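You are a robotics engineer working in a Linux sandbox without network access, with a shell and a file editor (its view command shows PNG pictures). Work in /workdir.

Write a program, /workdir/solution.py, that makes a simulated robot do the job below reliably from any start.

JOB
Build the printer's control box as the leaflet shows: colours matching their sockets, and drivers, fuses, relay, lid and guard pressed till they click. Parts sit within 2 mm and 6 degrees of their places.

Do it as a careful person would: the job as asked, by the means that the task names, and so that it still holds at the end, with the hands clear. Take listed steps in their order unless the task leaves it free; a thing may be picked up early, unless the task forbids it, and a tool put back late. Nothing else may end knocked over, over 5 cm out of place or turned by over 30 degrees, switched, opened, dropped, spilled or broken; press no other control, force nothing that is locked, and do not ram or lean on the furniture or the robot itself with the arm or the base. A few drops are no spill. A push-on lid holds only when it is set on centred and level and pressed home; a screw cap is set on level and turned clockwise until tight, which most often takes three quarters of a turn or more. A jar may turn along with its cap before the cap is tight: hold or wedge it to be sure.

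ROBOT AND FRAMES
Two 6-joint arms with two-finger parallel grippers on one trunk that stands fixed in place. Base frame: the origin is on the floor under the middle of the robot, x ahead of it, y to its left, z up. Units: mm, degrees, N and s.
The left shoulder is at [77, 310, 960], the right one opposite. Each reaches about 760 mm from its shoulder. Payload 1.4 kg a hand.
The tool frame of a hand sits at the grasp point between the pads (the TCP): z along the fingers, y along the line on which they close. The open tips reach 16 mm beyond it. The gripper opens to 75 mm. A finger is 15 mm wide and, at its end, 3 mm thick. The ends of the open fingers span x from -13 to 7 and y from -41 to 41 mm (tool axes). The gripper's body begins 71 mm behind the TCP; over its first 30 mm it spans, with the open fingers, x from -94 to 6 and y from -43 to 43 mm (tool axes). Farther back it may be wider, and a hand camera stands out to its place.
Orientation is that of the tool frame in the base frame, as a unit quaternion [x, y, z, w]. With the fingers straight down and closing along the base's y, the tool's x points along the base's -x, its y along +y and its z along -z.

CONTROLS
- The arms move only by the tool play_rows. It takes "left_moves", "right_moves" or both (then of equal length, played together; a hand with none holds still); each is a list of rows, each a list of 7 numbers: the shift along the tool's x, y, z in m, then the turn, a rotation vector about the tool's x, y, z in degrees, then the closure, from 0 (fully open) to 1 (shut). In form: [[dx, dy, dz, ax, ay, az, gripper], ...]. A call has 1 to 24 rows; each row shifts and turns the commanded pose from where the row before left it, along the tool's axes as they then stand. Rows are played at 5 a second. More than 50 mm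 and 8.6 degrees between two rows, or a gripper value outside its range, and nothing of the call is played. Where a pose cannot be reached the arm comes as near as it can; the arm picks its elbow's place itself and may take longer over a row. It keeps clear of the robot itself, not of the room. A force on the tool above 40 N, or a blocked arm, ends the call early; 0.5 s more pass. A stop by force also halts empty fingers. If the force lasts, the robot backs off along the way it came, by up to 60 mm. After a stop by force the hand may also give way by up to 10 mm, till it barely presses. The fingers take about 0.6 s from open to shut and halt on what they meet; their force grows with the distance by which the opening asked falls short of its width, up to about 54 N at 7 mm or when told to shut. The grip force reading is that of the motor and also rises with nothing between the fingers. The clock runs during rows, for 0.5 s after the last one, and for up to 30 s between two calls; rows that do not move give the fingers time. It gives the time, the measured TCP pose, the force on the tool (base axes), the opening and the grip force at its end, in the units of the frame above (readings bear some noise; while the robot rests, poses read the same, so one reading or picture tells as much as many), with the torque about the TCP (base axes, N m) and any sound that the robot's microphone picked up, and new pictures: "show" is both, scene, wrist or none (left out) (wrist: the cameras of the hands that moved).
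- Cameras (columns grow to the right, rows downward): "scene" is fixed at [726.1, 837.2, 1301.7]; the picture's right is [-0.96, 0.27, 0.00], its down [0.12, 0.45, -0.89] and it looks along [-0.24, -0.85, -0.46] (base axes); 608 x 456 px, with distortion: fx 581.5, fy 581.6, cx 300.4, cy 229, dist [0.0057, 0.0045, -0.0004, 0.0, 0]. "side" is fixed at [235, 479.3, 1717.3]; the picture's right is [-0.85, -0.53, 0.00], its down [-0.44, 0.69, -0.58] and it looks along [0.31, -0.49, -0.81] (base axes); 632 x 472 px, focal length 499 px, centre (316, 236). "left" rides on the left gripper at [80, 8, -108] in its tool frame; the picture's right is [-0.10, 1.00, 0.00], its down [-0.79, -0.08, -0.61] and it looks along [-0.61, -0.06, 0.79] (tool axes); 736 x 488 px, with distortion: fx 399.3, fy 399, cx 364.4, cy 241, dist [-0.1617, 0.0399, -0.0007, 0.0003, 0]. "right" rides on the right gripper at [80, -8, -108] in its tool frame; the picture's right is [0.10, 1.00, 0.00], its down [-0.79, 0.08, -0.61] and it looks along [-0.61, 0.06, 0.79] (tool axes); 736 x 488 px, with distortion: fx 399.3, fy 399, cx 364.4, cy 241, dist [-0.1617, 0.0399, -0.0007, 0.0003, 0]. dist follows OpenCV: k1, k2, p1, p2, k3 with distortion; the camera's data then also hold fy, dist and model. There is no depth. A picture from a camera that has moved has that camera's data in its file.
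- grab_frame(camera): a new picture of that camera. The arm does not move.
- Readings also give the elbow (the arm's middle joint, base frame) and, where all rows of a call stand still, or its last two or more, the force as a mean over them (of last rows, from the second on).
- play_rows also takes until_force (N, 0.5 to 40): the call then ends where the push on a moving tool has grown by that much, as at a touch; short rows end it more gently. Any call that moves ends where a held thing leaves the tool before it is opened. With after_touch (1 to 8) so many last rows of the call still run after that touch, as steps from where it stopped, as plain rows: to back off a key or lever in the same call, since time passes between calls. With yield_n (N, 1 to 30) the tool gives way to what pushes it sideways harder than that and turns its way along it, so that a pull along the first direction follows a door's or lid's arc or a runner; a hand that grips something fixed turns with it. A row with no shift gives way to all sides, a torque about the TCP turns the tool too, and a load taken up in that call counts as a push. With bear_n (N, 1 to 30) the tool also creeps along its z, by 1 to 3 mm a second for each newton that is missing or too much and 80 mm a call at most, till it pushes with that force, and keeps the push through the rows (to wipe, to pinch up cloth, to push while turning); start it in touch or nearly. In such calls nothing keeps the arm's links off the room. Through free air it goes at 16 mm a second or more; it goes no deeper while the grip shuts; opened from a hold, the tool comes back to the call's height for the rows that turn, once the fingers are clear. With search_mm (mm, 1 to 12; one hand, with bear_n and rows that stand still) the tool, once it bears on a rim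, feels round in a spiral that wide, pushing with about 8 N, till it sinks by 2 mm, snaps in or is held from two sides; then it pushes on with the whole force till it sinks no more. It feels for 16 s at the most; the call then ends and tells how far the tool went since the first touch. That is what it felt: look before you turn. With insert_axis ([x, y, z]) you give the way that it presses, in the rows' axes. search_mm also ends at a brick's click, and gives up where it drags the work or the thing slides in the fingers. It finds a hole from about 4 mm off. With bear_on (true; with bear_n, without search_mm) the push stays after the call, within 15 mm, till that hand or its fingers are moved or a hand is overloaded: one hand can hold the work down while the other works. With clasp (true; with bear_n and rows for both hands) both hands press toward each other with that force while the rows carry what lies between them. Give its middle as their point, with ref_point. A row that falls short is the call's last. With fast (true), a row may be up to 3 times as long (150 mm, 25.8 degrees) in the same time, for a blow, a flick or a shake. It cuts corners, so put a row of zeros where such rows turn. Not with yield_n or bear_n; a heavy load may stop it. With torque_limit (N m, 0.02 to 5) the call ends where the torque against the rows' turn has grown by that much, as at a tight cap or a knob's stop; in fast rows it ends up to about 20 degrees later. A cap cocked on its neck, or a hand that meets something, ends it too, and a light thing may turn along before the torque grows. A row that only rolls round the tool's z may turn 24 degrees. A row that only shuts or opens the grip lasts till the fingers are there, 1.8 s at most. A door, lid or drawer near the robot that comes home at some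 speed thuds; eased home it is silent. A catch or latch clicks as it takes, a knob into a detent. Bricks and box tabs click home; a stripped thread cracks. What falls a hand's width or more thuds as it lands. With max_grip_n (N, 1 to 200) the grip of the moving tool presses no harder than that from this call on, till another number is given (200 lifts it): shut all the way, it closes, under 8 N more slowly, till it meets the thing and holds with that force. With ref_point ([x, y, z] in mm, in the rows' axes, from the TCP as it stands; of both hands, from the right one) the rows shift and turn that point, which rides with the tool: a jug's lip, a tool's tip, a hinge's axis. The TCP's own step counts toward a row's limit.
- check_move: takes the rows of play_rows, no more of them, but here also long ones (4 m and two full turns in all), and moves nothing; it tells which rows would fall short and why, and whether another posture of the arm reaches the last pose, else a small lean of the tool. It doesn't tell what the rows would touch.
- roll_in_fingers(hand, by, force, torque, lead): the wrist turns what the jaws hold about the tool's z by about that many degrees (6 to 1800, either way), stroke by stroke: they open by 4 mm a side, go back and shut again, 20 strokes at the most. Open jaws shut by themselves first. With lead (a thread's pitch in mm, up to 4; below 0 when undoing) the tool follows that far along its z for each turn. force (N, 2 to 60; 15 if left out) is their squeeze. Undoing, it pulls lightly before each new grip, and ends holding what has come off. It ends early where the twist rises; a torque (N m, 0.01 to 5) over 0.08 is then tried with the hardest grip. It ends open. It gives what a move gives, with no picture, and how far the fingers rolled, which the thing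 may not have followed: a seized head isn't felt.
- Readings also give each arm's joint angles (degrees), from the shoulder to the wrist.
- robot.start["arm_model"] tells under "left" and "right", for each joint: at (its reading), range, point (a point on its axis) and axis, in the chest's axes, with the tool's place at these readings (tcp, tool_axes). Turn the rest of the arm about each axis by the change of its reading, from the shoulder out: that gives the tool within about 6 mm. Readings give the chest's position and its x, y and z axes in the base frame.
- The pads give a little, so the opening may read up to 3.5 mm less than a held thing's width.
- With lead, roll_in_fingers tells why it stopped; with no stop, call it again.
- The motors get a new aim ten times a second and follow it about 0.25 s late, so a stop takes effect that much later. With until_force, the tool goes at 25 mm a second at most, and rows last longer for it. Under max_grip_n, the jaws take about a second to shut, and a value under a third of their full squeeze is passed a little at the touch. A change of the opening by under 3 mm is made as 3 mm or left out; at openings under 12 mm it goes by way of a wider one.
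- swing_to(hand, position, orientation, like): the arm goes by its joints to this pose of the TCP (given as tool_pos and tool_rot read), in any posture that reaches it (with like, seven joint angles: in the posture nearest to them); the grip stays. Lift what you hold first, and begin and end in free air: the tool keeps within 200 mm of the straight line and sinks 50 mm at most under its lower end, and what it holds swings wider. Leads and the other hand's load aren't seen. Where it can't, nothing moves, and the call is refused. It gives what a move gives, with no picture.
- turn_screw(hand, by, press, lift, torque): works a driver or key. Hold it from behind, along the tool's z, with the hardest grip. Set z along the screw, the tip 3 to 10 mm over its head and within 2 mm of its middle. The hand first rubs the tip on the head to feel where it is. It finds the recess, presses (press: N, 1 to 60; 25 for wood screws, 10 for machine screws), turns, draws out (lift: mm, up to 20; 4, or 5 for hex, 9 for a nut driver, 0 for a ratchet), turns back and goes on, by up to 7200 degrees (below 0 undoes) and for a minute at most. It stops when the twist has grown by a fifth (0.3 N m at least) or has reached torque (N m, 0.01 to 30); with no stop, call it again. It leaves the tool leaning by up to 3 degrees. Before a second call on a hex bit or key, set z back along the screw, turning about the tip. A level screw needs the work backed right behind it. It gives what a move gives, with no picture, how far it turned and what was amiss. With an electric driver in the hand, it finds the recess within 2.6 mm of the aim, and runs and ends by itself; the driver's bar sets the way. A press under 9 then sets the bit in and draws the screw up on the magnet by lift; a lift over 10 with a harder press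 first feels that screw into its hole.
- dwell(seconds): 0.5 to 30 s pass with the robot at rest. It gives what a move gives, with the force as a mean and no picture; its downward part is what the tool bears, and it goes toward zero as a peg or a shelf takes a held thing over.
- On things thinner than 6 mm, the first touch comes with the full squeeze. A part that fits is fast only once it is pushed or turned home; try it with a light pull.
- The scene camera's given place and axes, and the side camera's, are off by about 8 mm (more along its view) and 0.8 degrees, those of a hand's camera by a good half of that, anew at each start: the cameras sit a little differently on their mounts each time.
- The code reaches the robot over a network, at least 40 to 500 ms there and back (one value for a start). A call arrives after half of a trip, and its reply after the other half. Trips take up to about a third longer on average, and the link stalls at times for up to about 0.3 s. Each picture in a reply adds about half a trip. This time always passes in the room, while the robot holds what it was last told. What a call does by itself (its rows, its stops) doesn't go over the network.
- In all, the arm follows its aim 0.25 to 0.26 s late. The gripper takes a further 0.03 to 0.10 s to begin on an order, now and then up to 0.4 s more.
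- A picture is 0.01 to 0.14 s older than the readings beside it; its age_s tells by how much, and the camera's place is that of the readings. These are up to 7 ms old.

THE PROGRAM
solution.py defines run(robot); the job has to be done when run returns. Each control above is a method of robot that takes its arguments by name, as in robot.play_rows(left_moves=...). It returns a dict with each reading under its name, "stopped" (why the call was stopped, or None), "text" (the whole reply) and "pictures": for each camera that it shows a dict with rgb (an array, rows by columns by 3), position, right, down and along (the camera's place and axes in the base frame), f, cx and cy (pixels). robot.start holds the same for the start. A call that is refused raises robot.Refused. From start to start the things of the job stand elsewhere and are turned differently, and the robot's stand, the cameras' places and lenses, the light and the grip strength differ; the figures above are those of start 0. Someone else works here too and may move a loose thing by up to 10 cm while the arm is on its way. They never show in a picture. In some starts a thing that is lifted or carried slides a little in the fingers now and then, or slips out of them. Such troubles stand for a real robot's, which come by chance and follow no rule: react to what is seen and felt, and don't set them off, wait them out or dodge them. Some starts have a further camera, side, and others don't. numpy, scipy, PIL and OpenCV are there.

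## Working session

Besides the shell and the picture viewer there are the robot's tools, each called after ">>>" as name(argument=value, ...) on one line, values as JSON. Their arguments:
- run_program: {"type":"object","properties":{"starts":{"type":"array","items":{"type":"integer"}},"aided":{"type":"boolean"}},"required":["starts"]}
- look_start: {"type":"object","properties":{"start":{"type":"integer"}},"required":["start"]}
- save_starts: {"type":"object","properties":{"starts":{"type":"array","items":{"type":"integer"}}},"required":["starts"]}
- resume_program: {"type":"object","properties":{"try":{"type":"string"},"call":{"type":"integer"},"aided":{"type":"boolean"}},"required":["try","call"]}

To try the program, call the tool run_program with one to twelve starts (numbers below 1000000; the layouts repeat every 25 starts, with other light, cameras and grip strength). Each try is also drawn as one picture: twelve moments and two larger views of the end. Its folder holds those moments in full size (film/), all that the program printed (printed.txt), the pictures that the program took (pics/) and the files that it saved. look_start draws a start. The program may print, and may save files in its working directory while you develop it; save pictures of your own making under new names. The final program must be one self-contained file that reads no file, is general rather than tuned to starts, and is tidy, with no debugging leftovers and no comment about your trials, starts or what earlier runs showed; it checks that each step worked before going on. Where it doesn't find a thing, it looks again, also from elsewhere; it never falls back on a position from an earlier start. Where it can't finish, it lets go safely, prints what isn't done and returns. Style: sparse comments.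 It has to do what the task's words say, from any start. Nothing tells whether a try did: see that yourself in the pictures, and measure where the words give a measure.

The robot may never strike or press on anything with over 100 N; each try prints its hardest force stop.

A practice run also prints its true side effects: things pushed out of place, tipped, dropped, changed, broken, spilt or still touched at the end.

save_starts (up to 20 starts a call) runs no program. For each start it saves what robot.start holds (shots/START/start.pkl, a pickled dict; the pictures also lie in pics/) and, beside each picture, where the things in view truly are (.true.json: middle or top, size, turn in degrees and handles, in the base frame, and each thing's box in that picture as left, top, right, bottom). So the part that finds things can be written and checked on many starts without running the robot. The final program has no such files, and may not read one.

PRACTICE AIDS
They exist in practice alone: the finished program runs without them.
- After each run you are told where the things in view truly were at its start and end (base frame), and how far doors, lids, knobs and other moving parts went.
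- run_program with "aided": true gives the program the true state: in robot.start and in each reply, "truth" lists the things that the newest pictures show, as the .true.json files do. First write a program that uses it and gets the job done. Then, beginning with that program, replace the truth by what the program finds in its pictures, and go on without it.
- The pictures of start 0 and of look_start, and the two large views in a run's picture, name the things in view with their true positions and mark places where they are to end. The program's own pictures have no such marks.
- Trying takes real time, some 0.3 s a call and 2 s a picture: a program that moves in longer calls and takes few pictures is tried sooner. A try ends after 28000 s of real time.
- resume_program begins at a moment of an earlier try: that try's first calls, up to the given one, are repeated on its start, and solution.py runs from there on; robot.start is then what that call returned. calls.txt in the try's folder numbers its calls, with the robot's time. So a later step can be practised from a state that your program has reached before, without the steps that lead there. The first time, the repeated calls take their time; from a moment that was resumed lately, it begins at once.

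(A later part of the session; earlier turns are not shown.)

```bash
cd /workdir && cat src/g_job.py | sed -n 1,360p
```

```text
# ---------------------------------------------------------------- the job

HAND, SPREADS = hand_points()
SQUARE = (0, 90, 180, 270)
TIP = np.array([0., 0, 16])
GIVE = .12  # mm that an arm sinks by its readings, but not in truth, for a newton
RELEASE = 6  # by how much the fingers open to leave a part
STATIONS = [np.array([x, y, TABLE]) for x, ys in ((440, (280, 30, -230, -450)), (570, (-480, -220, 40, 300)),
                                                  (360, (280, 0, -300)), (450, (500, -600))) for y in ys]


class Hopeless(Exception):
    pass


class Missing(Trouble):
    def __init__(self, thing, why='is not where it was'):
        super().__init__('the %s %s' % (thing.name, why))
        self.thing = thing


def hold(point, yaw, tilt):
    R = aim(yaw, tilt)
    return pose(np.asarray(point, float) - R @ PINCH, R)


def grips(middle, across_x, across_y, heights, offsets=(0,)):
    """Grips on a block. Across each axis it has a width and a cost, or None; the first height is the best."""
    return [(flat(*middle, z, yaw) @ pose((offset, 0, 0)), way[0], way[1] + 3 * abs(offset) + 6 * k)
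            for yaw, way in zip(SQUARE, 2 * [across_y, across_x]) if way
            for k, z in enumerate(heights) for offset in offsets]


def tilt_of(T):
    return np.degrees(np.arctan2(-T[..., 2, 0], -T[..., 2, 2]))


def outline(model):
    """Points all round a model's lower side."""
    ring = model.corners[ConvexHull(model.corners[:, :2]).vertices]
    P = np.vstack([np.linspace(a, b, 2 + int(np.linalg.norm(b - a) / 8)) for a, b in zip(ring, np.roll(ring, 1, 0))])
    return np.vstack([P * [1, 1, 0], P * [.5, .5, 0], model.corners])


class Plan:
    """An arm, its tool's pose in the part's frame, the width that it grips, its opening and where the part goes."""

    def __init__(self, arm, grasp, width, opening, place):
        self.arm, self.grasp, self.width, self.opening, self.place = arm, grasp, width, opening, place


class Job:
    def __init__(self, robot):
        self.robot = robot
        self.left, self.right = self.arms = [Arm(robot, 'left'), Arm(robot, 'right')]
        walls = [(flat(x, s * 46.5, 16, yaw), 3, abs(x) / 5)
                 for x in range(-48, 49, 16) for s in (1, -1) for yaw in (0, 180)]
        walls += [(flat(s * 60.4, y, 16, yaw), 3, 3 + abs(y) / 5)
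                  for y in (-17, 0, 20) for s in (1, -1) for yaw in (90, 270)]
        self.case = Thing('case', case_model(), BLUE, 1, walls, .5)
        self.board = Thing('board', board_model(), GREEN, 1, grips((2, -9), (20, 0), (13, 8), [17]), .48)
        self.board.goes_on(self.case, flat(0, -.1, 11.85), 6.5, False)
        ways = grips((0, 0), (12, 0), None, [17.7]) + grips((0, 0), (15.2, 25), (20.3, 25), [11])
        model = driver_model()
        self.drivers = [Thing('driver %d' % k, model, BLUE, 1, ways, .5, 4) for k in (1, 2, 3, 4)]
        # A push outside the pegs tips the board till its corner meets the floor; the last two sockets lie that far out.
        for driver, socket, share in zip(self.drivers, DRIVER_SOCKETS, (0, 0, .5, 1)):
            driver.goes_on(self.board, flat(*socket, 3.1), 7.2)
            driver.lean = twist(share * np.r_[.2, .8, 0, np.radians([-8.2, 2.7, 0])])
        ways = grips((0, 0), (6.3, 0), (19, 25), [16.5])
        self.fuses = [Thing(name, fuse_model(colour), colour, 2, ways, .61, 4.5)
                      for name, colour in zip(FUSE_SOCKETS, (RED, YELLOW))]
        for fuse in self.fuses:
            fuse.goes_on(self.board, flat(*FUSE_SOCKETS[fuse.name], 2.5), 7.7)
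            fuse.span, fuse.spare = 0, -.3
        ways = grips((0, 0), (15.2, 0), (19, 6), [18, 14.5, 11], (0, 3, -3))
        ways += [(pose((0, 0, 11.25), spin(0, side)), 22.5, 30) for side in (90, -90)]
        self.relay = Thing('relay', relay_model(), BLUE, 2, ways, .48, 9)
        self.relay.goes_on(self.board, flat(*RELAY_SOCKET, 2.6), 7.6)
        self.lid = Thing('lid', lid_model(), ORANGE, 2, grips((0, 0), (52, 0), (52, 25), [36]))
        self.lid.goes_on(self.case, flat(0, 0, 17), 5)
        self.lid.span = 42
        self.fan = Thing('fan', fan_model(), None, 4, grips((0, 0), (40, 0), (40, 0), [7.3]), .47, 3.5)
        self.fan.goes_on(self.lid, flat(0, 0, 38.9), 16.5, False)
        self.guard = Thing('guard', guard_model(), None, 4, grips((0, 0), (40, 0), (40, 0), [7]), .6, 3.5)
        self.guard.goes_on(self.lid, flat(0, 0, 48.9), 6.5)
        self.trays = [Thing('tray', tray_model(), SLATE, 2) for _ in range(2)]
        self.todo = [self.board, *self.drivers, *self.fuses, self.relay, self.lid, self.fan, self.guard]
        self.world = World(self.arms, [self.case, *self.todo, *self.trays])
        self.finder = Finder(self.world, self.trays)
        self.parked, self.busy, self.holders, self.attempt, self.failed = set(), self.left, [], None, []

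    # -- getting about

    def terrain(self, without=()):
        return Terrain(self.world, self.trays, without)

    def load(self, arm):
        return next((t for t in self.world.things if t.parent is arm), None)

    def in_hand(self, part):
        return inv(part.parent.tool()) @ self.world.where(part)

    def underside(self, arm):
        """Points under a hand and what it holds, in the tool's frame."""
        part = self.load(arm)
        return np.vstack([HAND + SPREADS * arm.width] + ([xf(self.in_hand(part), outline(part.model))] if part else []))

    def park(self, arm):
        if arm not in self.parked:
            side = np.sign(arm.kin.base[1])
            self.cross(arm, hold((270, side * 400, 950), side * 20, 0))
            self.parked.add(arm)

    def travel(self, arm, goal, **options):
        self.park(self.right if arm is self.left else self.left)
        if arm in self.parked:
            arm.sync(arm.cmd)
        self.parked.discard(arm)
        self.busy = arm
        self.cross(arm, goal, **options)

    def cross(self, arm, goal, **options):
        """Go up, across at the lowest level that is clear, and down."""
        terrain, start = self.terrain(), arm.tool()
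        points = np.vstack([self.underside(arm), HAND + SPREADS * 75 * (1 - options.get('closure', arm.closure))])
        for level in min(start[2, 3], goal[2, 3]) + np.arange(0, 200, 8):
            A, B = (raised(T, max(0, level - T[2, 3])) for T in (start, goal))
            up, down = arm.line(start, A), arm.line(B, goal)
            qs = np.linspace(up[-1], down[0], 50)
            if terrain.room(arm.kin.tool(qs + self.world.error(arm, qs)), points).min() > 15:
                break
        arm.glide(np.vstack([up, qs, down]), **options)

    # -- searching

    def landmarks(self, arm, but=()):
        eye = self.world.locate(arm)[0][:3, 3]
        return [t for t in self.world.things if t not in but and t.T is not None and t.parent is None
                and np.linalg.norm(self.world.where(t)[:3, 3] - eye) < 230 + 2.5 * t.model.half.max()]

    def scan(self, point, distance, turn):
        """Look at a point past the fingertips with the best placed hand; returns that arm, or None."""
        for arm in sorted(self.arms, key=lambda a: abs(a.kin.base[1] - point[1]) + 1000 * bool(self.load(a))):
            radial = np.degrees(np.arctan2(*(point - arm.kin.base)[1::-1]))
            for tilt, more in ((5, 0), (-5, 0), (12, 0), (-15, 0), (20, 0), (28, 10), (35, 40)):
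                R = aim(radial + turn, tilt)
                goal = pose(point - R @ (arm.mount[:3, 3] + (distance + more) * unit(np.array([-.4, 0, 1]))), R)
                if arm.kin.slack(arm.solve(goal)) > 2:
                    self.travel(arm, goal, show=True, closure=arm.closure * bool(self.load(arm)))
                    arm.look(also=self.landmarks(arm))
                    return arm
        return None

    def inspect(self, thing, point):
        """Look closely, and from other sides, till it is clear whether and how the thing lies at a point."""
        failures = evidence = 0
        for distance, turn in ((235, 0), (195, 0), (195, 40), (195, -40)):
            arm = self.scan(point, distance + .6 * thing.model.half.max(), turn)
            if arm is None:
                continue
            if thing.T is None:
                spots = [p for p in self.finder.spots(arm, arm.last, thing) if np.linalg.norm(p - point) < 50]
                if not spots:
                    return
                point = min(spots, key=lambda p: np.linalg.norm(p - point))
            else:
                point = xf(thing.T, thing.model.centre)
            before, lead = thing.T, self.finder.identify(arm, arm.last, thing, point)
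            if lead is None:
                failures, evidence = failures + 1, 0
            else:
                evidence = lead + evidence * (before is not None and apart(thing, before, thing.T) < 30)
            if failures == 2 or evidence > 12:
                return

    def search(self, near=None):
        """Look over the table, first about a point, till every thing is found."""
        things = sorted(self.world.things, key=lambda t: (t in self.trays, t.model.half.max() < 30, t is self.case))
        for turn, self.finder.lenience in ((0, 0), (30, .04), (-30, .08)):
            points = STATIONS[:] if near is None else [near, *sorted(STATIONS, key=lambda p: np.linalg.norm(p - near))]
            tried = []
            while points and (wanted := [t for t in things if t.T is None]):
                point = points.pop(0)
                arm = self.scan(point, 360, turn)
                if arm is None:
                    continue
                for tray in [t for t in wanted if t in self.trays][:1]:
                    if self.finder.find_tray(arm, arm.last, tray) and abs(tray.T[0, 3] - 20 - point[0]) > 20:
                        points.insert(0, tray.T[:3, 3] - [20, 0, 0])
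                leads = [(t, p) for t in wanted if t not in self.trays for p in self.finder.spots(arm, arm.last, t)]
                for thing, spot in leads:
                    taken = any((np.abs(xf(inv(t.T), spot) - t.model.centre) < t.model.half + 10).all()
                                for t in wanted if t.T is not None and t not in self.trays)
                    again = any(model is thing.model and np.linalg.norm(spot - p) < 15 for model, p in tried)
                    unlikely = not turn and thing not in (self.case, self.relay) and (spot[:2] > (640, 530)).any()
                    if thing.T is None and not (taken or again or unlikely):
                        tried.append((thing.model, spot))
                        self.inspect(thing, spot)
        if any(t.T is None for t in things):
            raise Hopeless('not found: ' + ', '.join(t.name for t in things if t.T is None))

    # -- planning

    def strain(self, arm, T):
        """What it costs to work with the tool at these poses; infinite beyond the reach."""
        q = arm.solve(T)
        slack = arm.kin.slack(q)
        tilt = tilt_of(T)
        cost = np.abs(tilt - 6) / 2 + np.maximum(14 - slack, 0) * 1.5 + np.interp(q[..., 2], (0, 52, 58), (90, 3.6, 0))
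        cost += 1.5 * np.maximum(np.abs(tilt - 6) - 42, 0) + np.maximum(np.abs(q[..., 0]) - 50, 0)
        for bad in self.failed:
            off = np.linalg.norm((T - bad)[..., :3, :], axis=-2)
            cost = cost + 12 * ((off[..., 3] < 20) & (off[..., :3].max(-1) < .3))
        askew = np.abs(T[..., 2, 1])
        cost += 300 * np.maximum(askew - .2, 0)
        return np.where((slack > 3) & (askew < .35) & (T[..., 2, 2] < -.5), cost, np.inf)

    def grasps(self, arm, part):
        """The ways in which the arm can take a part, or holds it: tool poses in its frame, widths, openings, costs."""
        if part.parent is arm:
            return (np.array([a]) for a in (inv(self.in_hand(part)), part.plan.width, part.plan.opening, 0))
        tilts = np.arange(-180, 180, 3)
        grasps = np.concatenate([frame @ hold((0, 0, 0), 0, tilts) for frame, _, _ in part.grips])
        widths, costs = np.repeat([g[1:] for g in part.grips], len(tilts), 0).T
        tools, terrain = self.world.where(part) @ grasps, self.terrain()
        costs = costs + self.strain(arm, tools)
        grasps, tools, widths, costs = (a[np.isfinite(costs)] for a in (grasps, tools, widths, costs))
        rooms = [terrain.room(tools, HAND + SPREADS * (widths + gap)[:, None, None]) for gap in (6, 9, 12, 17)]
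        narrow = np.min(rooms[2:], 0) < np.minimum(np.min(rooms[:2], 0) - 1, 1)
        room = np.where(narrow, np.min(rooms[:2], 0), np.min(rooms[2:], 0))
        lift = np.clip(2.6 - room, 0, part.lift)
        grasps[:, :3, 3] += lift[:, None] * self.world.where(part)[2, :3]
        costs += 3 * lift + 6 * np.maximum(2.6 - room - lift, 0) + 15 * narrow
        costs += 40 * self.terrain([part]).hides(tools, arm)
        return (a[room + lift > .8] for a in (grasps, widths, widths + np.where(narrow, 9, 17), costs))

    def plan(self, part, places, costs=0, tilts=(-58, 58)):
        """The cheapest way to take a part and bring it to one of these places, or None."""
        terrain, held, best = self.terrain([part]), part.parent in self.arms, (np.inf, None)
        costs = np.broadcast_to(costs, len(places))
        for arm in [part.parent] if held else self.arms:
            grasps, widths, openings, extra = self.grasps(arm, part)
            x, y, z = np.einsum('pi,gij->jgp', places[:, 2, :3], grasps[:, :3, :3])
            tilt = np.degrees(np.arctan2(-x, -z))
            g, p = np.nonzero((np.abs(y) < (.19 if held else .06)) & (tilts[0] < tilt) & (tilt < tilts[1]))
            bound = extra[g] + costs[p] + np.abs(tilt[g, p] - 6) / 2
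            for k in np.array_split(np.argsort(bound), len(bound) // 1000 + 1):
                if not len(k) or bound[k[0]] >= best[0]:
                    break
                tools = places[p[k]] @ grasps[g[k]]
                total = extra[g[k]] + costs[p[k]] + self.strain(arm, tools)
                i = np.flatnonzero(total < best[0])
                hands = HAND + SPREADS * (widths[g[k[i]], None, None] + RELEASE)
                i = i[terrain.room(tools[i], hands) > 2 - 3 * held]
                total[i] += 40 * terrain.hides(tools[i], arm)
                if len(i) and total[i].min() < best[0]:
                    j = k[i[total[i].argmin()]]
                    best = total[i].min(), Plan(arm, grasps[g[j]], widths[g[j]], openings[g[j]], places[p[j]])
        return best[1]

    def seats(self, part):
        return self.world.where(part.base) @ part.seat @ part.symmetries @ part.lean

    def least_tilt(self, arm, places, point, yaws):
        """For each place of the case, the least tilt at which the arm reaches a point of it."""
        tilts = np.arange(0, 41, 2)
        q = arm.solve(places[:, None, None] @ hold(point, np.array(yaws)[:, None], tilts))
        return np.where((arm.kin.slack(q) > 10) & (q[..., 2] > 50), tilts, 60).min((1, 2))

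    def awkwardness(self, places):
        """How badly the arms have to stretch or twist to fill the case at these places."""
        turn = np.abs(wrap(np.degrees(np.arctan2(places[:, 1, 0], places[:, 0, 0])) + 100))
        needs = [self.least_tilt(self.left, places, (x, 21, 32), [90]) for x in (-36, 36)]
        needs += [self.least_tilt(self.right, places, (*RELAY_SOCKET, 32), SQUARE) - 2,
                  self.least_tilt(self.right, places, (0, 0, 53), (0, 180))]
        return np.max(needs, 0) + .2 * np.sum(needs, 0) + turn / 10 + np.maximum(turn - 40, 0)

    def case_places(self):
        """Places for the case on the bare table between the trays, as near the front as it goes."""
        terrain = self.terrain([self.case])
        middles = np.array([self.world.where(tray)[:3, 3] for tray in self.trays])
        rim = outline(self.case.model) * [1.13, 1.16, 0]
        places = []
        for yaw in np.arange(0, 360, 7.5):
            depth = (np.abs(spin(2, yaw)[0, :2]) * self.case.model.half[:2]).sum()
            x, y = np.meshgrid(middles[:, 0].mean() - 105 + depth + np.arange(0, 130, 10),
                               np.arange(*np.sort(middles[:, 1]) + [200, -200], 6))
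            T = pose(np.stack([x, y, 0 * x + TABLE], -1), spin(2, yaw))
            free = terrain.under(xf(T, rim)).max(-1) < TABLE + 1
            places += [row[ok][0] for row, ok in zip(T, free) if ok.any()]
        return np.reshape(places, (-1, 4, 4))

    def rests(self, part, leans=()):
        """Places to set a part down and their costs: at these leans, or on its feet, or ready to be stood up."""
        terrain, small = self.terrain([part]), part.model.half.max() < 15
        grid = np.mgrid[-130:131:20, -65:66:13, 4:5].reshape(3, -1).T
        spots = np.vstack([xf(self.world.where(tray), grid) for tray in self.trays])
        radius = 29 if small else np.linalg.norm(part.model.half[:2]) + 4
        around = np.c_[np.vstack([disc(0, 0, r, 24) for r in np.linspace(0, radius, 6)]), np.zeros(144)]
        spots = spots[terrain.under(spots[:, None] + around).max(1) < TRAY + 1.5]
        for holder in self.holders:
            spots = spots[np.linalg.norm(spots - holder, axis=1) > radius + 16]
        feet = part.model.feet.max(0)
        steady = .65 * np.degrees(np.arctan2(feet[[1, 0]], part.model.centre[2])) * small
        stands = feet[:2].min() > 1
        turns = [(spin(axis, lean), abs(lean) * 2.5 + 500 * (not stands))
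                 for axis in (0, 1) for lean in range(-24, 25, 3) if abs(lean) <= steady[axis]]
        turns += [(spin(axis, side + lean), 200 + abs(lean))
                  for axis in (0, 1) for side in (90, -90) for lean in range(-30, 31, 10) if small]
        if leans:
            turns = [(spin(0, lean) @ spin(2, yaw), 2 * abs(lean - leans[0])) for lean in leans for yaw in SQUARE]
        R = (spin(2, np.arange(0, 360, 15))[:, None] @ [R for R, _ in turns]).reshape(-1, 3, 3)
        cost = np.tile([cost for _, cost in turns], 24)
        origins = -R @ part.model.centre - np.outer(((part.model.corners - part.model.centre) @ R[:, 2].T).min(0), UP)
        places, costs = [np.empty((0, 4, 4))], [[]]
        for arm, reach in itertools.product(self.arms, (320, 420)):
            out, chosen = (spots - arm.kin.base)[:, :2], []
            far = np.linalg.norm(out, axis=1)
            for k in np.argsort(np.abs(far - reach) + np.abs(out[:, 1]) / 5):
                if len(chosen) < 4 and all(np.linalg.norm(spots[k] - spots[j]) > 40 for j in chosen):
                    chosen.append(k)
                    askew = np.abs(R[:, :2, 2] @ unit(out[k]) + (1 if stands else -.35))
                    places.append(pose(spots[k] + origins, R))
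                    costs.append(cost + np.where(cost < 200, 0, 100 * askew + abs(far[k] - 420) / 4))
        places, costs = np.concatenate(places), np.concatenate(costs)
        if not stands and self.world.known(part.base):
            T, parent, part.parent = part.T, part.parent, None
            for k in np.argsort(costs)[:200]:
                part.T = self.finder.tipped(part.model, places[k], TRAY)
                costs[k] -= 150 * bool(self.seating(part))
            part.T, part.parent = T, parent
        return places, costs

    # -- handling

    def take(self, part, plan):
        arm, world, part.plan = plan.arm, self.world, plan
        if part.parent is arm:
            return
        planned = world.where(part)
        self.attempt = planned @ plan.grasp
        for height in (65, 24, 3):
            goal = raised(world.where(part) @ plan.grasp, height) @ pose((0, 0, -.4 * height * (height > 3)))
            if height == 65:
                self.travel(arm, goal, show=True, closure=0)
            else:
                arm.move(goal, speed=8 if height == 3 else 20, show=True, closure=1 - plan.opening / 75)
            seen = arm.look(part, also=self.landmarks(arm, [part, *self.trays]))[0]
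            if not (seen or seen is None and height < 65):
                raise Missing(part)
            moved = inv(planned) @ world.where(part)
            if height == 65 and (angle(moved) > 12 or np.linalg.norm(moved[:3, 3]) > 25):
                raise Trouble('the %s lies elsewhere' % part.name)
        widest = part.spare + (np.ptp(part.model.corners @ plan.grasp[:3, 1]) if part.clicks else plan.width)
        # Too wide a grip has caught a holder or a rim as well: the part is nearer to the camera than it seemed.
        for nearer in (0, 3, 6):
            sight = unit((world.locate(arm)[0] - world.where(part))[:3, 3])
            goal = pose(nearer * sight) @ world.where(part) @ plan.grasp
            arm.creep(goal, PINCH, (1, .7, .7), (1, 1.5, 1.5))
```

```bash
cd /workdir && cat src/g_job.py | sed -n 360,704p
```

```text
            arm.creep(goal, PINCH, (1, .7, .7), (1, 1.5, 1.5))
            if np.linalg.norm(xf(goal, PINCH) - xf(arm.tool(), PINCH)) > 3.5:
                raise Missing(part)
            width = arm.shut(60 if part.clicks else 40)
            if plan.width - 3.5 < width < widest:
                break
            arm.open_to(plan.opening)
            if width < widest or nearer == 6:
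                raise Missing(part)
        plan.width = max(plan.width, arm.width)
        # The pads centre the part and set it square to themselves.
        off = untwist(pose(-PINCH) @ inv(arm.tool()) @ goal @ pose(PINCH)) * [1, 0, 1, 0, 1, 0]
        held = arm.tool() @ pose(PINCH) @ twist(off) @ pose(-PINCH) @ inv(plan.grasp)
        world.put(part, inv(world.locate(arm)[0]) @ held, .35, .7, arm)
        world.unsettle(part, .3)
        if self.in_socket(part):
            return
        start = arm.tool()
        arm.rise(22, show=True)
        self.check_hold(part)
        if part in self.fuses and self.holder_follows(part, held):
            arm.move(start, speed=6)
            self.let_go(part, plan.opening)
            raise Missing(part, 'jams in its holder')

    def holder_follows(self, fuse, stood):
        """Whether the dark face of the holder shows under a lifted fuse rather than where it stood."""
        def light(T):
            T = inv(self.world.locate(fuse.parent)[0]) @ T
            eye = inv(T)[:2, 3]
            face = np.c_[eye / np.abs(eye / HOLDER).max() + disc(0, 0, 1.8), np.full(12, 3)]
            return np.median(fuse.parent.last.colours(fuse.parent.last.pixel(xf(T, face))).mean(1))

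        upright = stood[2, 2] > .95 and stood[2, 3] < TRAY + 5
        return upright and light(self.world.where(fuse)) < .7 * light(stood)

    def check_hold(self, part, landmarks=()):
        """Look how a part sits in the fingers; it may have slid or dropped. Turned on edge, it may be too dark."""
        arm = part.parent
        self.world.unsettle(part, .06)
        seen = arm.look(part, also=landmarks)[0]
        if seen is False and not part.face_down or arm.width < part.plan.width - 3.5:
            raise Missing(part)

    def let_go(self, part, opening, onto=None):
        arm = part.parent
        arm.open_to(opening)
        self.world.attach(part, onto)
        arm.rise(40, show=True)

    def set_down(self, part):
        """Put a held part on the table or a tray, and see where it comes to rest."""
        arm, place = part.parent, part.plan.place
        self.attempt = place @ inv(self.in_hand(part))
        self.travel(arm, raised(self.attempt, 20), show=True)
        self.check_hold(part, self.landmarks(arm))
        goal = raised(place, 6) @ inv(self.in_hand(part))
        arm.move(goal, speed=8)
        arm.creep(goal, xf(self.in_hand(part), part.model.centre), (2.5, 2.5, 2), (1.5, 1.5, 3), tries=8)
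        arm.sink((self.world.where(part) - place)[2, 3] + 1.5)
        arm.relax()
        self.let_go(part, part.plan.opening)
        self.finder.settle(part, part.T, (self.finder.floor(part.T[:3, 3]), 0))
        if not arm.look(part)[0]:
            raise Missing(part)

    def gap(self, part, seat):
        """Where the part is, seen from its seat."""
        return inv(self.world.where(part.base) @ seat) @ self.world.where(part)

    def aside(self, part, seat, offset):
        return np.linalg.norm(self.gap(part, seat)[:2, 3] - part.lean[:2, 3] / 2 - offset)

    def in_socket(self, part):
        return part.base is self.board and np.linalg.norm(self.gap(part, part.seat)[:3, 3]) < part.depth + 5

    def entry(self, part, seat):
        """How far the highest of its feet has gone in."""
        return part.depth - xf(self.gap(part, seat), part.model.feet)[:, 2].max()

    def line_up(self, part, seat, offset):
        """Bring a held part just over its seat."""
        arm, world = part.parent, self.world
        touch, degrees = part.depth + angle(part.lean) / 6, (.8, .8, min(.6, 15 / part.model.half[0]))

        def goal(height):
            place = world.where(part.base) @ seat @ pose((*offset, 0)) @ part.lean
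            return raised(place, touch + height) @ inv(self.in_hand(part))

        def check(may_hide=True):
            self.check_hold(part)
            world.unsettle(part.base, .03)
            seen = world.track(arm, arm.last, part.base)
            if part is self.lid and not may_hide:
                seen = world.track(arm, arm.last, self.board) or seen
            elif part.base is self.board and (not seen or tilt_of(arm.tool()) > 40):
                seen = world.track(arm, arm.last, self.case) or seen
            if not (seen or may_hide and seen is None):
                raise Missing(part.base)

        if np.linalg.norm(self.gap(part, seat)[:3, 3]) > touch + 20:
            if part.model.half[0] > 30:
                # A broad part hides its seat, so the first look is from beside it.
                terrain, points = self.terrain(), self.underside(arm)
                peeks = [goal(height) @ pose((0, side * 1.3 * part.model.half[0], 0))
                         for height in (40, 70) for side in (1, -1)]
                self.travel(arm, min(peeks, key=lambda T: (terrain.room(T, points) < 12, arm.solve(T)[2] < 40,
                                                           np.linalg.norm((T - arm.tool())[:3, 3]))), show=True)
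                check(False)
            self.travel(arm, goal(25), show=True)
            check(part.model.half[0] > 30)
        arm.move(goal(9), speed=12, show=True)
        check()
        for _ in range(5):
            there = arm.creep(goal(-1.2), self.in_hand(part)[:3, 3], (.5, .35, 2.5), degrees, 6.2)
            before = self.gap(part, seat)
            if before[2, 3] < touch + 1:
                if self.aside(part, seat, offset) < 1.1 or before[2, 3] < part.depth - 2.5:
                    break
                arm.rise(7)
            check()
            if there and np.abs((before - self.gap(part, seat))[:2, 3]).max() < .35:
                break

    def push_home(self, part, seat, offset):
        """Lower and press a part that is lined up. False if it only rests on the rim."""
        arm, world, point = part.parent, self.world, self.in_hand(part)[:3, 3]
        arm.clicked = False
        arm.sink(self.gap(part, seat)[2, 3] - part.depth + 1)
        if self.aside(part, seat, offset) > 1.9 and self.gap(part, seat)[2, 3] > part.depth - 2.5:
            return False
        heights = []
        for force in (3, 7, 11, 15, 18, 21, 24, 27) if part.clicks else (1.5, 2.5, 3, 4, 4, 4, 5, 5):
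            pressing = arm.press(force, point, -(world.where(part.base) @ seat @ part.lean)[:3, 2])
            heights.append(self.gap(part, seat)[2, 3] + GIVE * force)
            astray = force < 8 and self.aside(part, seat, offset) > 5
            if not pressing or astray or (arm.clicked if part.clicks else heights[-1] < 1 and force > 2):
                break
        arm.relax()
        world.strain(arm, force / 2)
        world.unsettle(part, .3)
        world.unsettle(part.base, .3)
        if arm.clicked or not part.clicks:
            return arm.clicked or heights[-1] < max(part.depth - 3.5, heights[0] - 2.2)
        world.unsettle(part, 1)
        self.check_hold(part)
        world.track(arm, arm.last, part.base)
        return self.entry(part, seat) > 2.2 and self.aside(part, seat, (0, 0)) < 3

    def lift_off(self, part, seat):
        """Raise a part off the rim. If the board comes up with it, it was in: both go back, and the answer is False."""
        arm, board, start = part.parent, self.board, self.gap(part, seat)
        arm.rise(6, show=True)
        if part.base is not board:
            return True
        self.world.loosen(board, (.5, .5, 4), (4, 4, .5))
        arm.look(self.case, board)
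        lifted = ((board.T - board.seat) @ seat)[2, 3] > 3
        self.world.put(board, board.seat, .5, .4, self.case)
        if lifted:
            square = self.world.where(board) @ seat @ pose(start[:3, 3]) @ part.lean
            arm.move(square @ inv(self.in_hand(part)), speed=6)
            self.push_home(part, seat, self.gap(part, seat)[:2, 3])
        return not lifted

    def thumb(self, arm, part, seat, turn):
        """Press a part along its own axis with the fingertips; if it is cocked, on its higher side."""
        world, gap = self.world, self.gap(part, seat)
        most = np.minimum(.45 * part.model.half[:2], 5)
        height = max(P[:, 2].max() for P, _, _ in part.model.solids if np.ptp(P[:, 1]) > 9)
        top = xf(world.where(part), (*part.grips[0][0][:2, 3] + np.clip(35 * gap[2, :2], -most, most), height))
        goal = pose(top - turn @ TIP, turn)
        arm.move(raised(goal, 6), speed=10, closure=1 - part.span / 75)
        arm.creep(goal, TIP, (.8, .6, 2), (2, 2, 3), 4)
        arm.sink(xf(arm.tool(), TIP)[2] - top[2] + 1)
        for force in (4, 10, 16, 21, 25, 28) if part.clicks else (2, 4):
            if not arm.press(force, TIP, -(world.where(part.base) @ seat @ part.lean @ gap)[:3, 2]) or arm.clicked:
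                break
        arm.relax()
        world.unsettle(part.base, .5)
        arm.rise(30)
        arm.open_to(part.plan.opening + 15, show=True)

    def is_home(self, arm, part, seat):
        """Look at a part that has been let go on its seat."""
        if arm.clicked:
            self.world.put(part, seat, .3, .5, part.base)
        else:
            cocked = 10 if part.model.half.max() < 15 else 3
            self.world.put(part, raised(seat, 1), (.7, .7, 2), (cocked, cocked, 1), part.base)
        seen = arm.look(part.base, part)[1]
        gap = self.gap(part, seat)
        return arm.clicked if part.clicks else seen and np.abs(gap[:3, 3]).max() < 1.5 and angle(gap) < 3

    def work_in(self, part, seat):
        """Push a held part into its seat; where it meets the rim, try again, also a little to each side."""
        if self.in_socket(part) and not self.lift_off(part, seat):
            return
        x, y = self.in_hand(part)[1, :2]
        for along, across in 2 * [(0, 0)] + [(1, 0), (-1, 0), (0, .7), (0, -.7), (2, 0), (-2, 0), (0, 0)]:
            offset = across * x - along * y, across * y + along * x
            self.line_up(part, seat, offset)
            if self.push_home(part, seat, offset) or not self.lift_off(part, seat):
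                return
        raise Hopeless('the %s does not go in' % part.name)

    def insert(self, part):
        arm, world, self.attempt = part.parent, self.world, None
        seat = min(part.seat @ part.symmetries, key=lambda S: angle(inv(world.where(part.base) @ S) @ part.plan.place))
        self.work_in(part, seat)
        turn = arm.tool()[:3, :3]
        self.let_go(part, part.plan.width + RELEASE, part.base)
        self.finish(arm, part, seat, turn)

    def finish(self, arm, part, seat, turn):
        """See that a part is home, or press it there. One that stays out counts as loose, and is taken afresh."""
        for presses in range(4):
            if self.is_home(arm, part, seat):
                return
            if presses == 3 or self.entry(part, seat) < 1:
                break
            self.thumb(arm, part, seat, turn)
        self.world.attach(part, None)
        self.world.unsettle(part, 1.1)
        # The guard's faces look alike, but it clicks only the right way up.
        part.face_down = part is self.guard and presses == 3
        raise Trouble('the %s does not go home' % part.name)

    def seating(self, part):
        """A plan to seat a part in one grip, or None. A fallen fuse cannot be stood up, so it goes in from the side."""
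        return self.plan(part, self.seats(part), tilts=(-40, 58) if part in self.fuses else (-16, 38))

    def turn_over(self, part):
        """Bring a flat part to a tray, stand it on its edge there, then lay it on its other face."""
        try:
            for leans in ((), (90, 85, 95), (160, 145, 130)):
                self.shift(part, *self.rests(part, leans))
            part.T = part.T @ pose(2 * part.model.centre, spin(0, 180))
        finally:
            part.face_down = False

    def fetch(self, part):
        """Get a part into a grip with which it can be seated; stand it up or turn it first where need be."""
        if part in self.fuses and self.world.where(part)[2, 2] < .9:
            part.model = fuse_model(part.colour, True)
        if part.face_down:
            self.turn_over(part)
        for _ in range(5):
            if plan := self.seating(part):
                return self.take(part, plan)
            self.shift(part, *self.rests(part))
        raise Hopeless('there is no way to bring the %s to its place' % part.name)

    def shift(self, part, places, costs):
        """Move a thing to the best of these places."""
        plan = self.plan(part, places, costs)
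        if plan is None:
            raise Missing(part, 'cannot be moved from where it seems to be')
        self.take(part, plan)
        self.set_down(part)

    def place_case(self):
        """Bring the case to where both arms can work in it."""
        for _ in range(4):
            places = self.case_places()
            if not len(places):
                return
            costs = self.awkwardness(places)
            now = np.inf if self.case.parent else self.awkwardness(self.world.where(self.case)[None])[0]
            if now < costs.min() + 8:
                return
            self.shift(self.case, places[costs < now], 4 * costs[costs < now])

    # -- the whole job

    def recover(self, trouble):
        """Get clear and forget what is not where it was; returns the point at which to look for it."""
        arm, world = self.busy, self.world
        if self.attempt is not None:
            self.failed.append(self.attempt)
        lost = world.bottom(trouble.thing) if isinstance(trouble, Missing) else self.load(arm)
        arm.move(raised(arm.tool(), max(0, TABLE + 90 - arm.tool()[2, 3])), speed=10)
        if lost is None:
            return None
        if lost.parent is arm and arm.width > 1.5:
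            for much in (.3, 3):
                world.unsettle(lost, much)
                if arm.width > lost.plan.width - 3.5 and arm.look(lost)[0]:
                    return None
            self.give_up_hold(arm)
        point = np.r_[world.where(lost)[:2, 3], TABLE]
        lost.T = lost.parent = None
        return point

    def give_up_hold(self, arm):
        """Lower whatever the hand holds onto a free spot, by touch, and let it go."""
        part = self.load(arm)
        plan = self.plan(part, *self.rests(part))
        if plan:
            self.travel(arm, raised(plan.place, 20) @ inv(self.in_hand(part)))
        arm.touch_down()
        self.let_go(part, part.plan.opening)

    def install(self, part):
        near = None
        for _ in range(8):
            try:
                self.search(near)
                if self.case.parent is None and self.case.T[2, 2] < .999:
                    self.finder.settle(self.case, self.case.T, (self.finder.floor(self.case.T[:3, 3]), 0))
                self.holders = self.holders or [fuse.T[:3, 3] for fuse in self.fuses]
                if part is self.board and part.parent is None:
                    self.place_case()
                self.fetch(part)
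                return self.insert(part)
            except Trouble as trouble:
                print('Again with the %s: %s.' % (part.name, trouble))
                near = self.recover(trouble)
        raise Hopeless('too many mishaps with the ' + part.name)

    def build(self):
        for arm in self.arms:
            for _ in range(2):
                self.world.calibrate(arm, arm.view)
            arm.sync()
        while self.todo:
            self.install(self.todo[0])
            self.todo.pop(0)

    def withdraw(self):
        for arm in self.arms:
            if self.load(arm):
                self.give_up_hold(arm)
        for arm in self.arms:
            self.park(arm)


def run(robot):
    job = Job(robot)
    for step in (job.build, job.withdraw):
        try:
            step()
        except Exception as trouble:
            print('Stopped: %s.' % trouble)
    print('Not done: ' + ', '.join(part.name for part in job.todo) if job.todo else 'The control box is built.')
```

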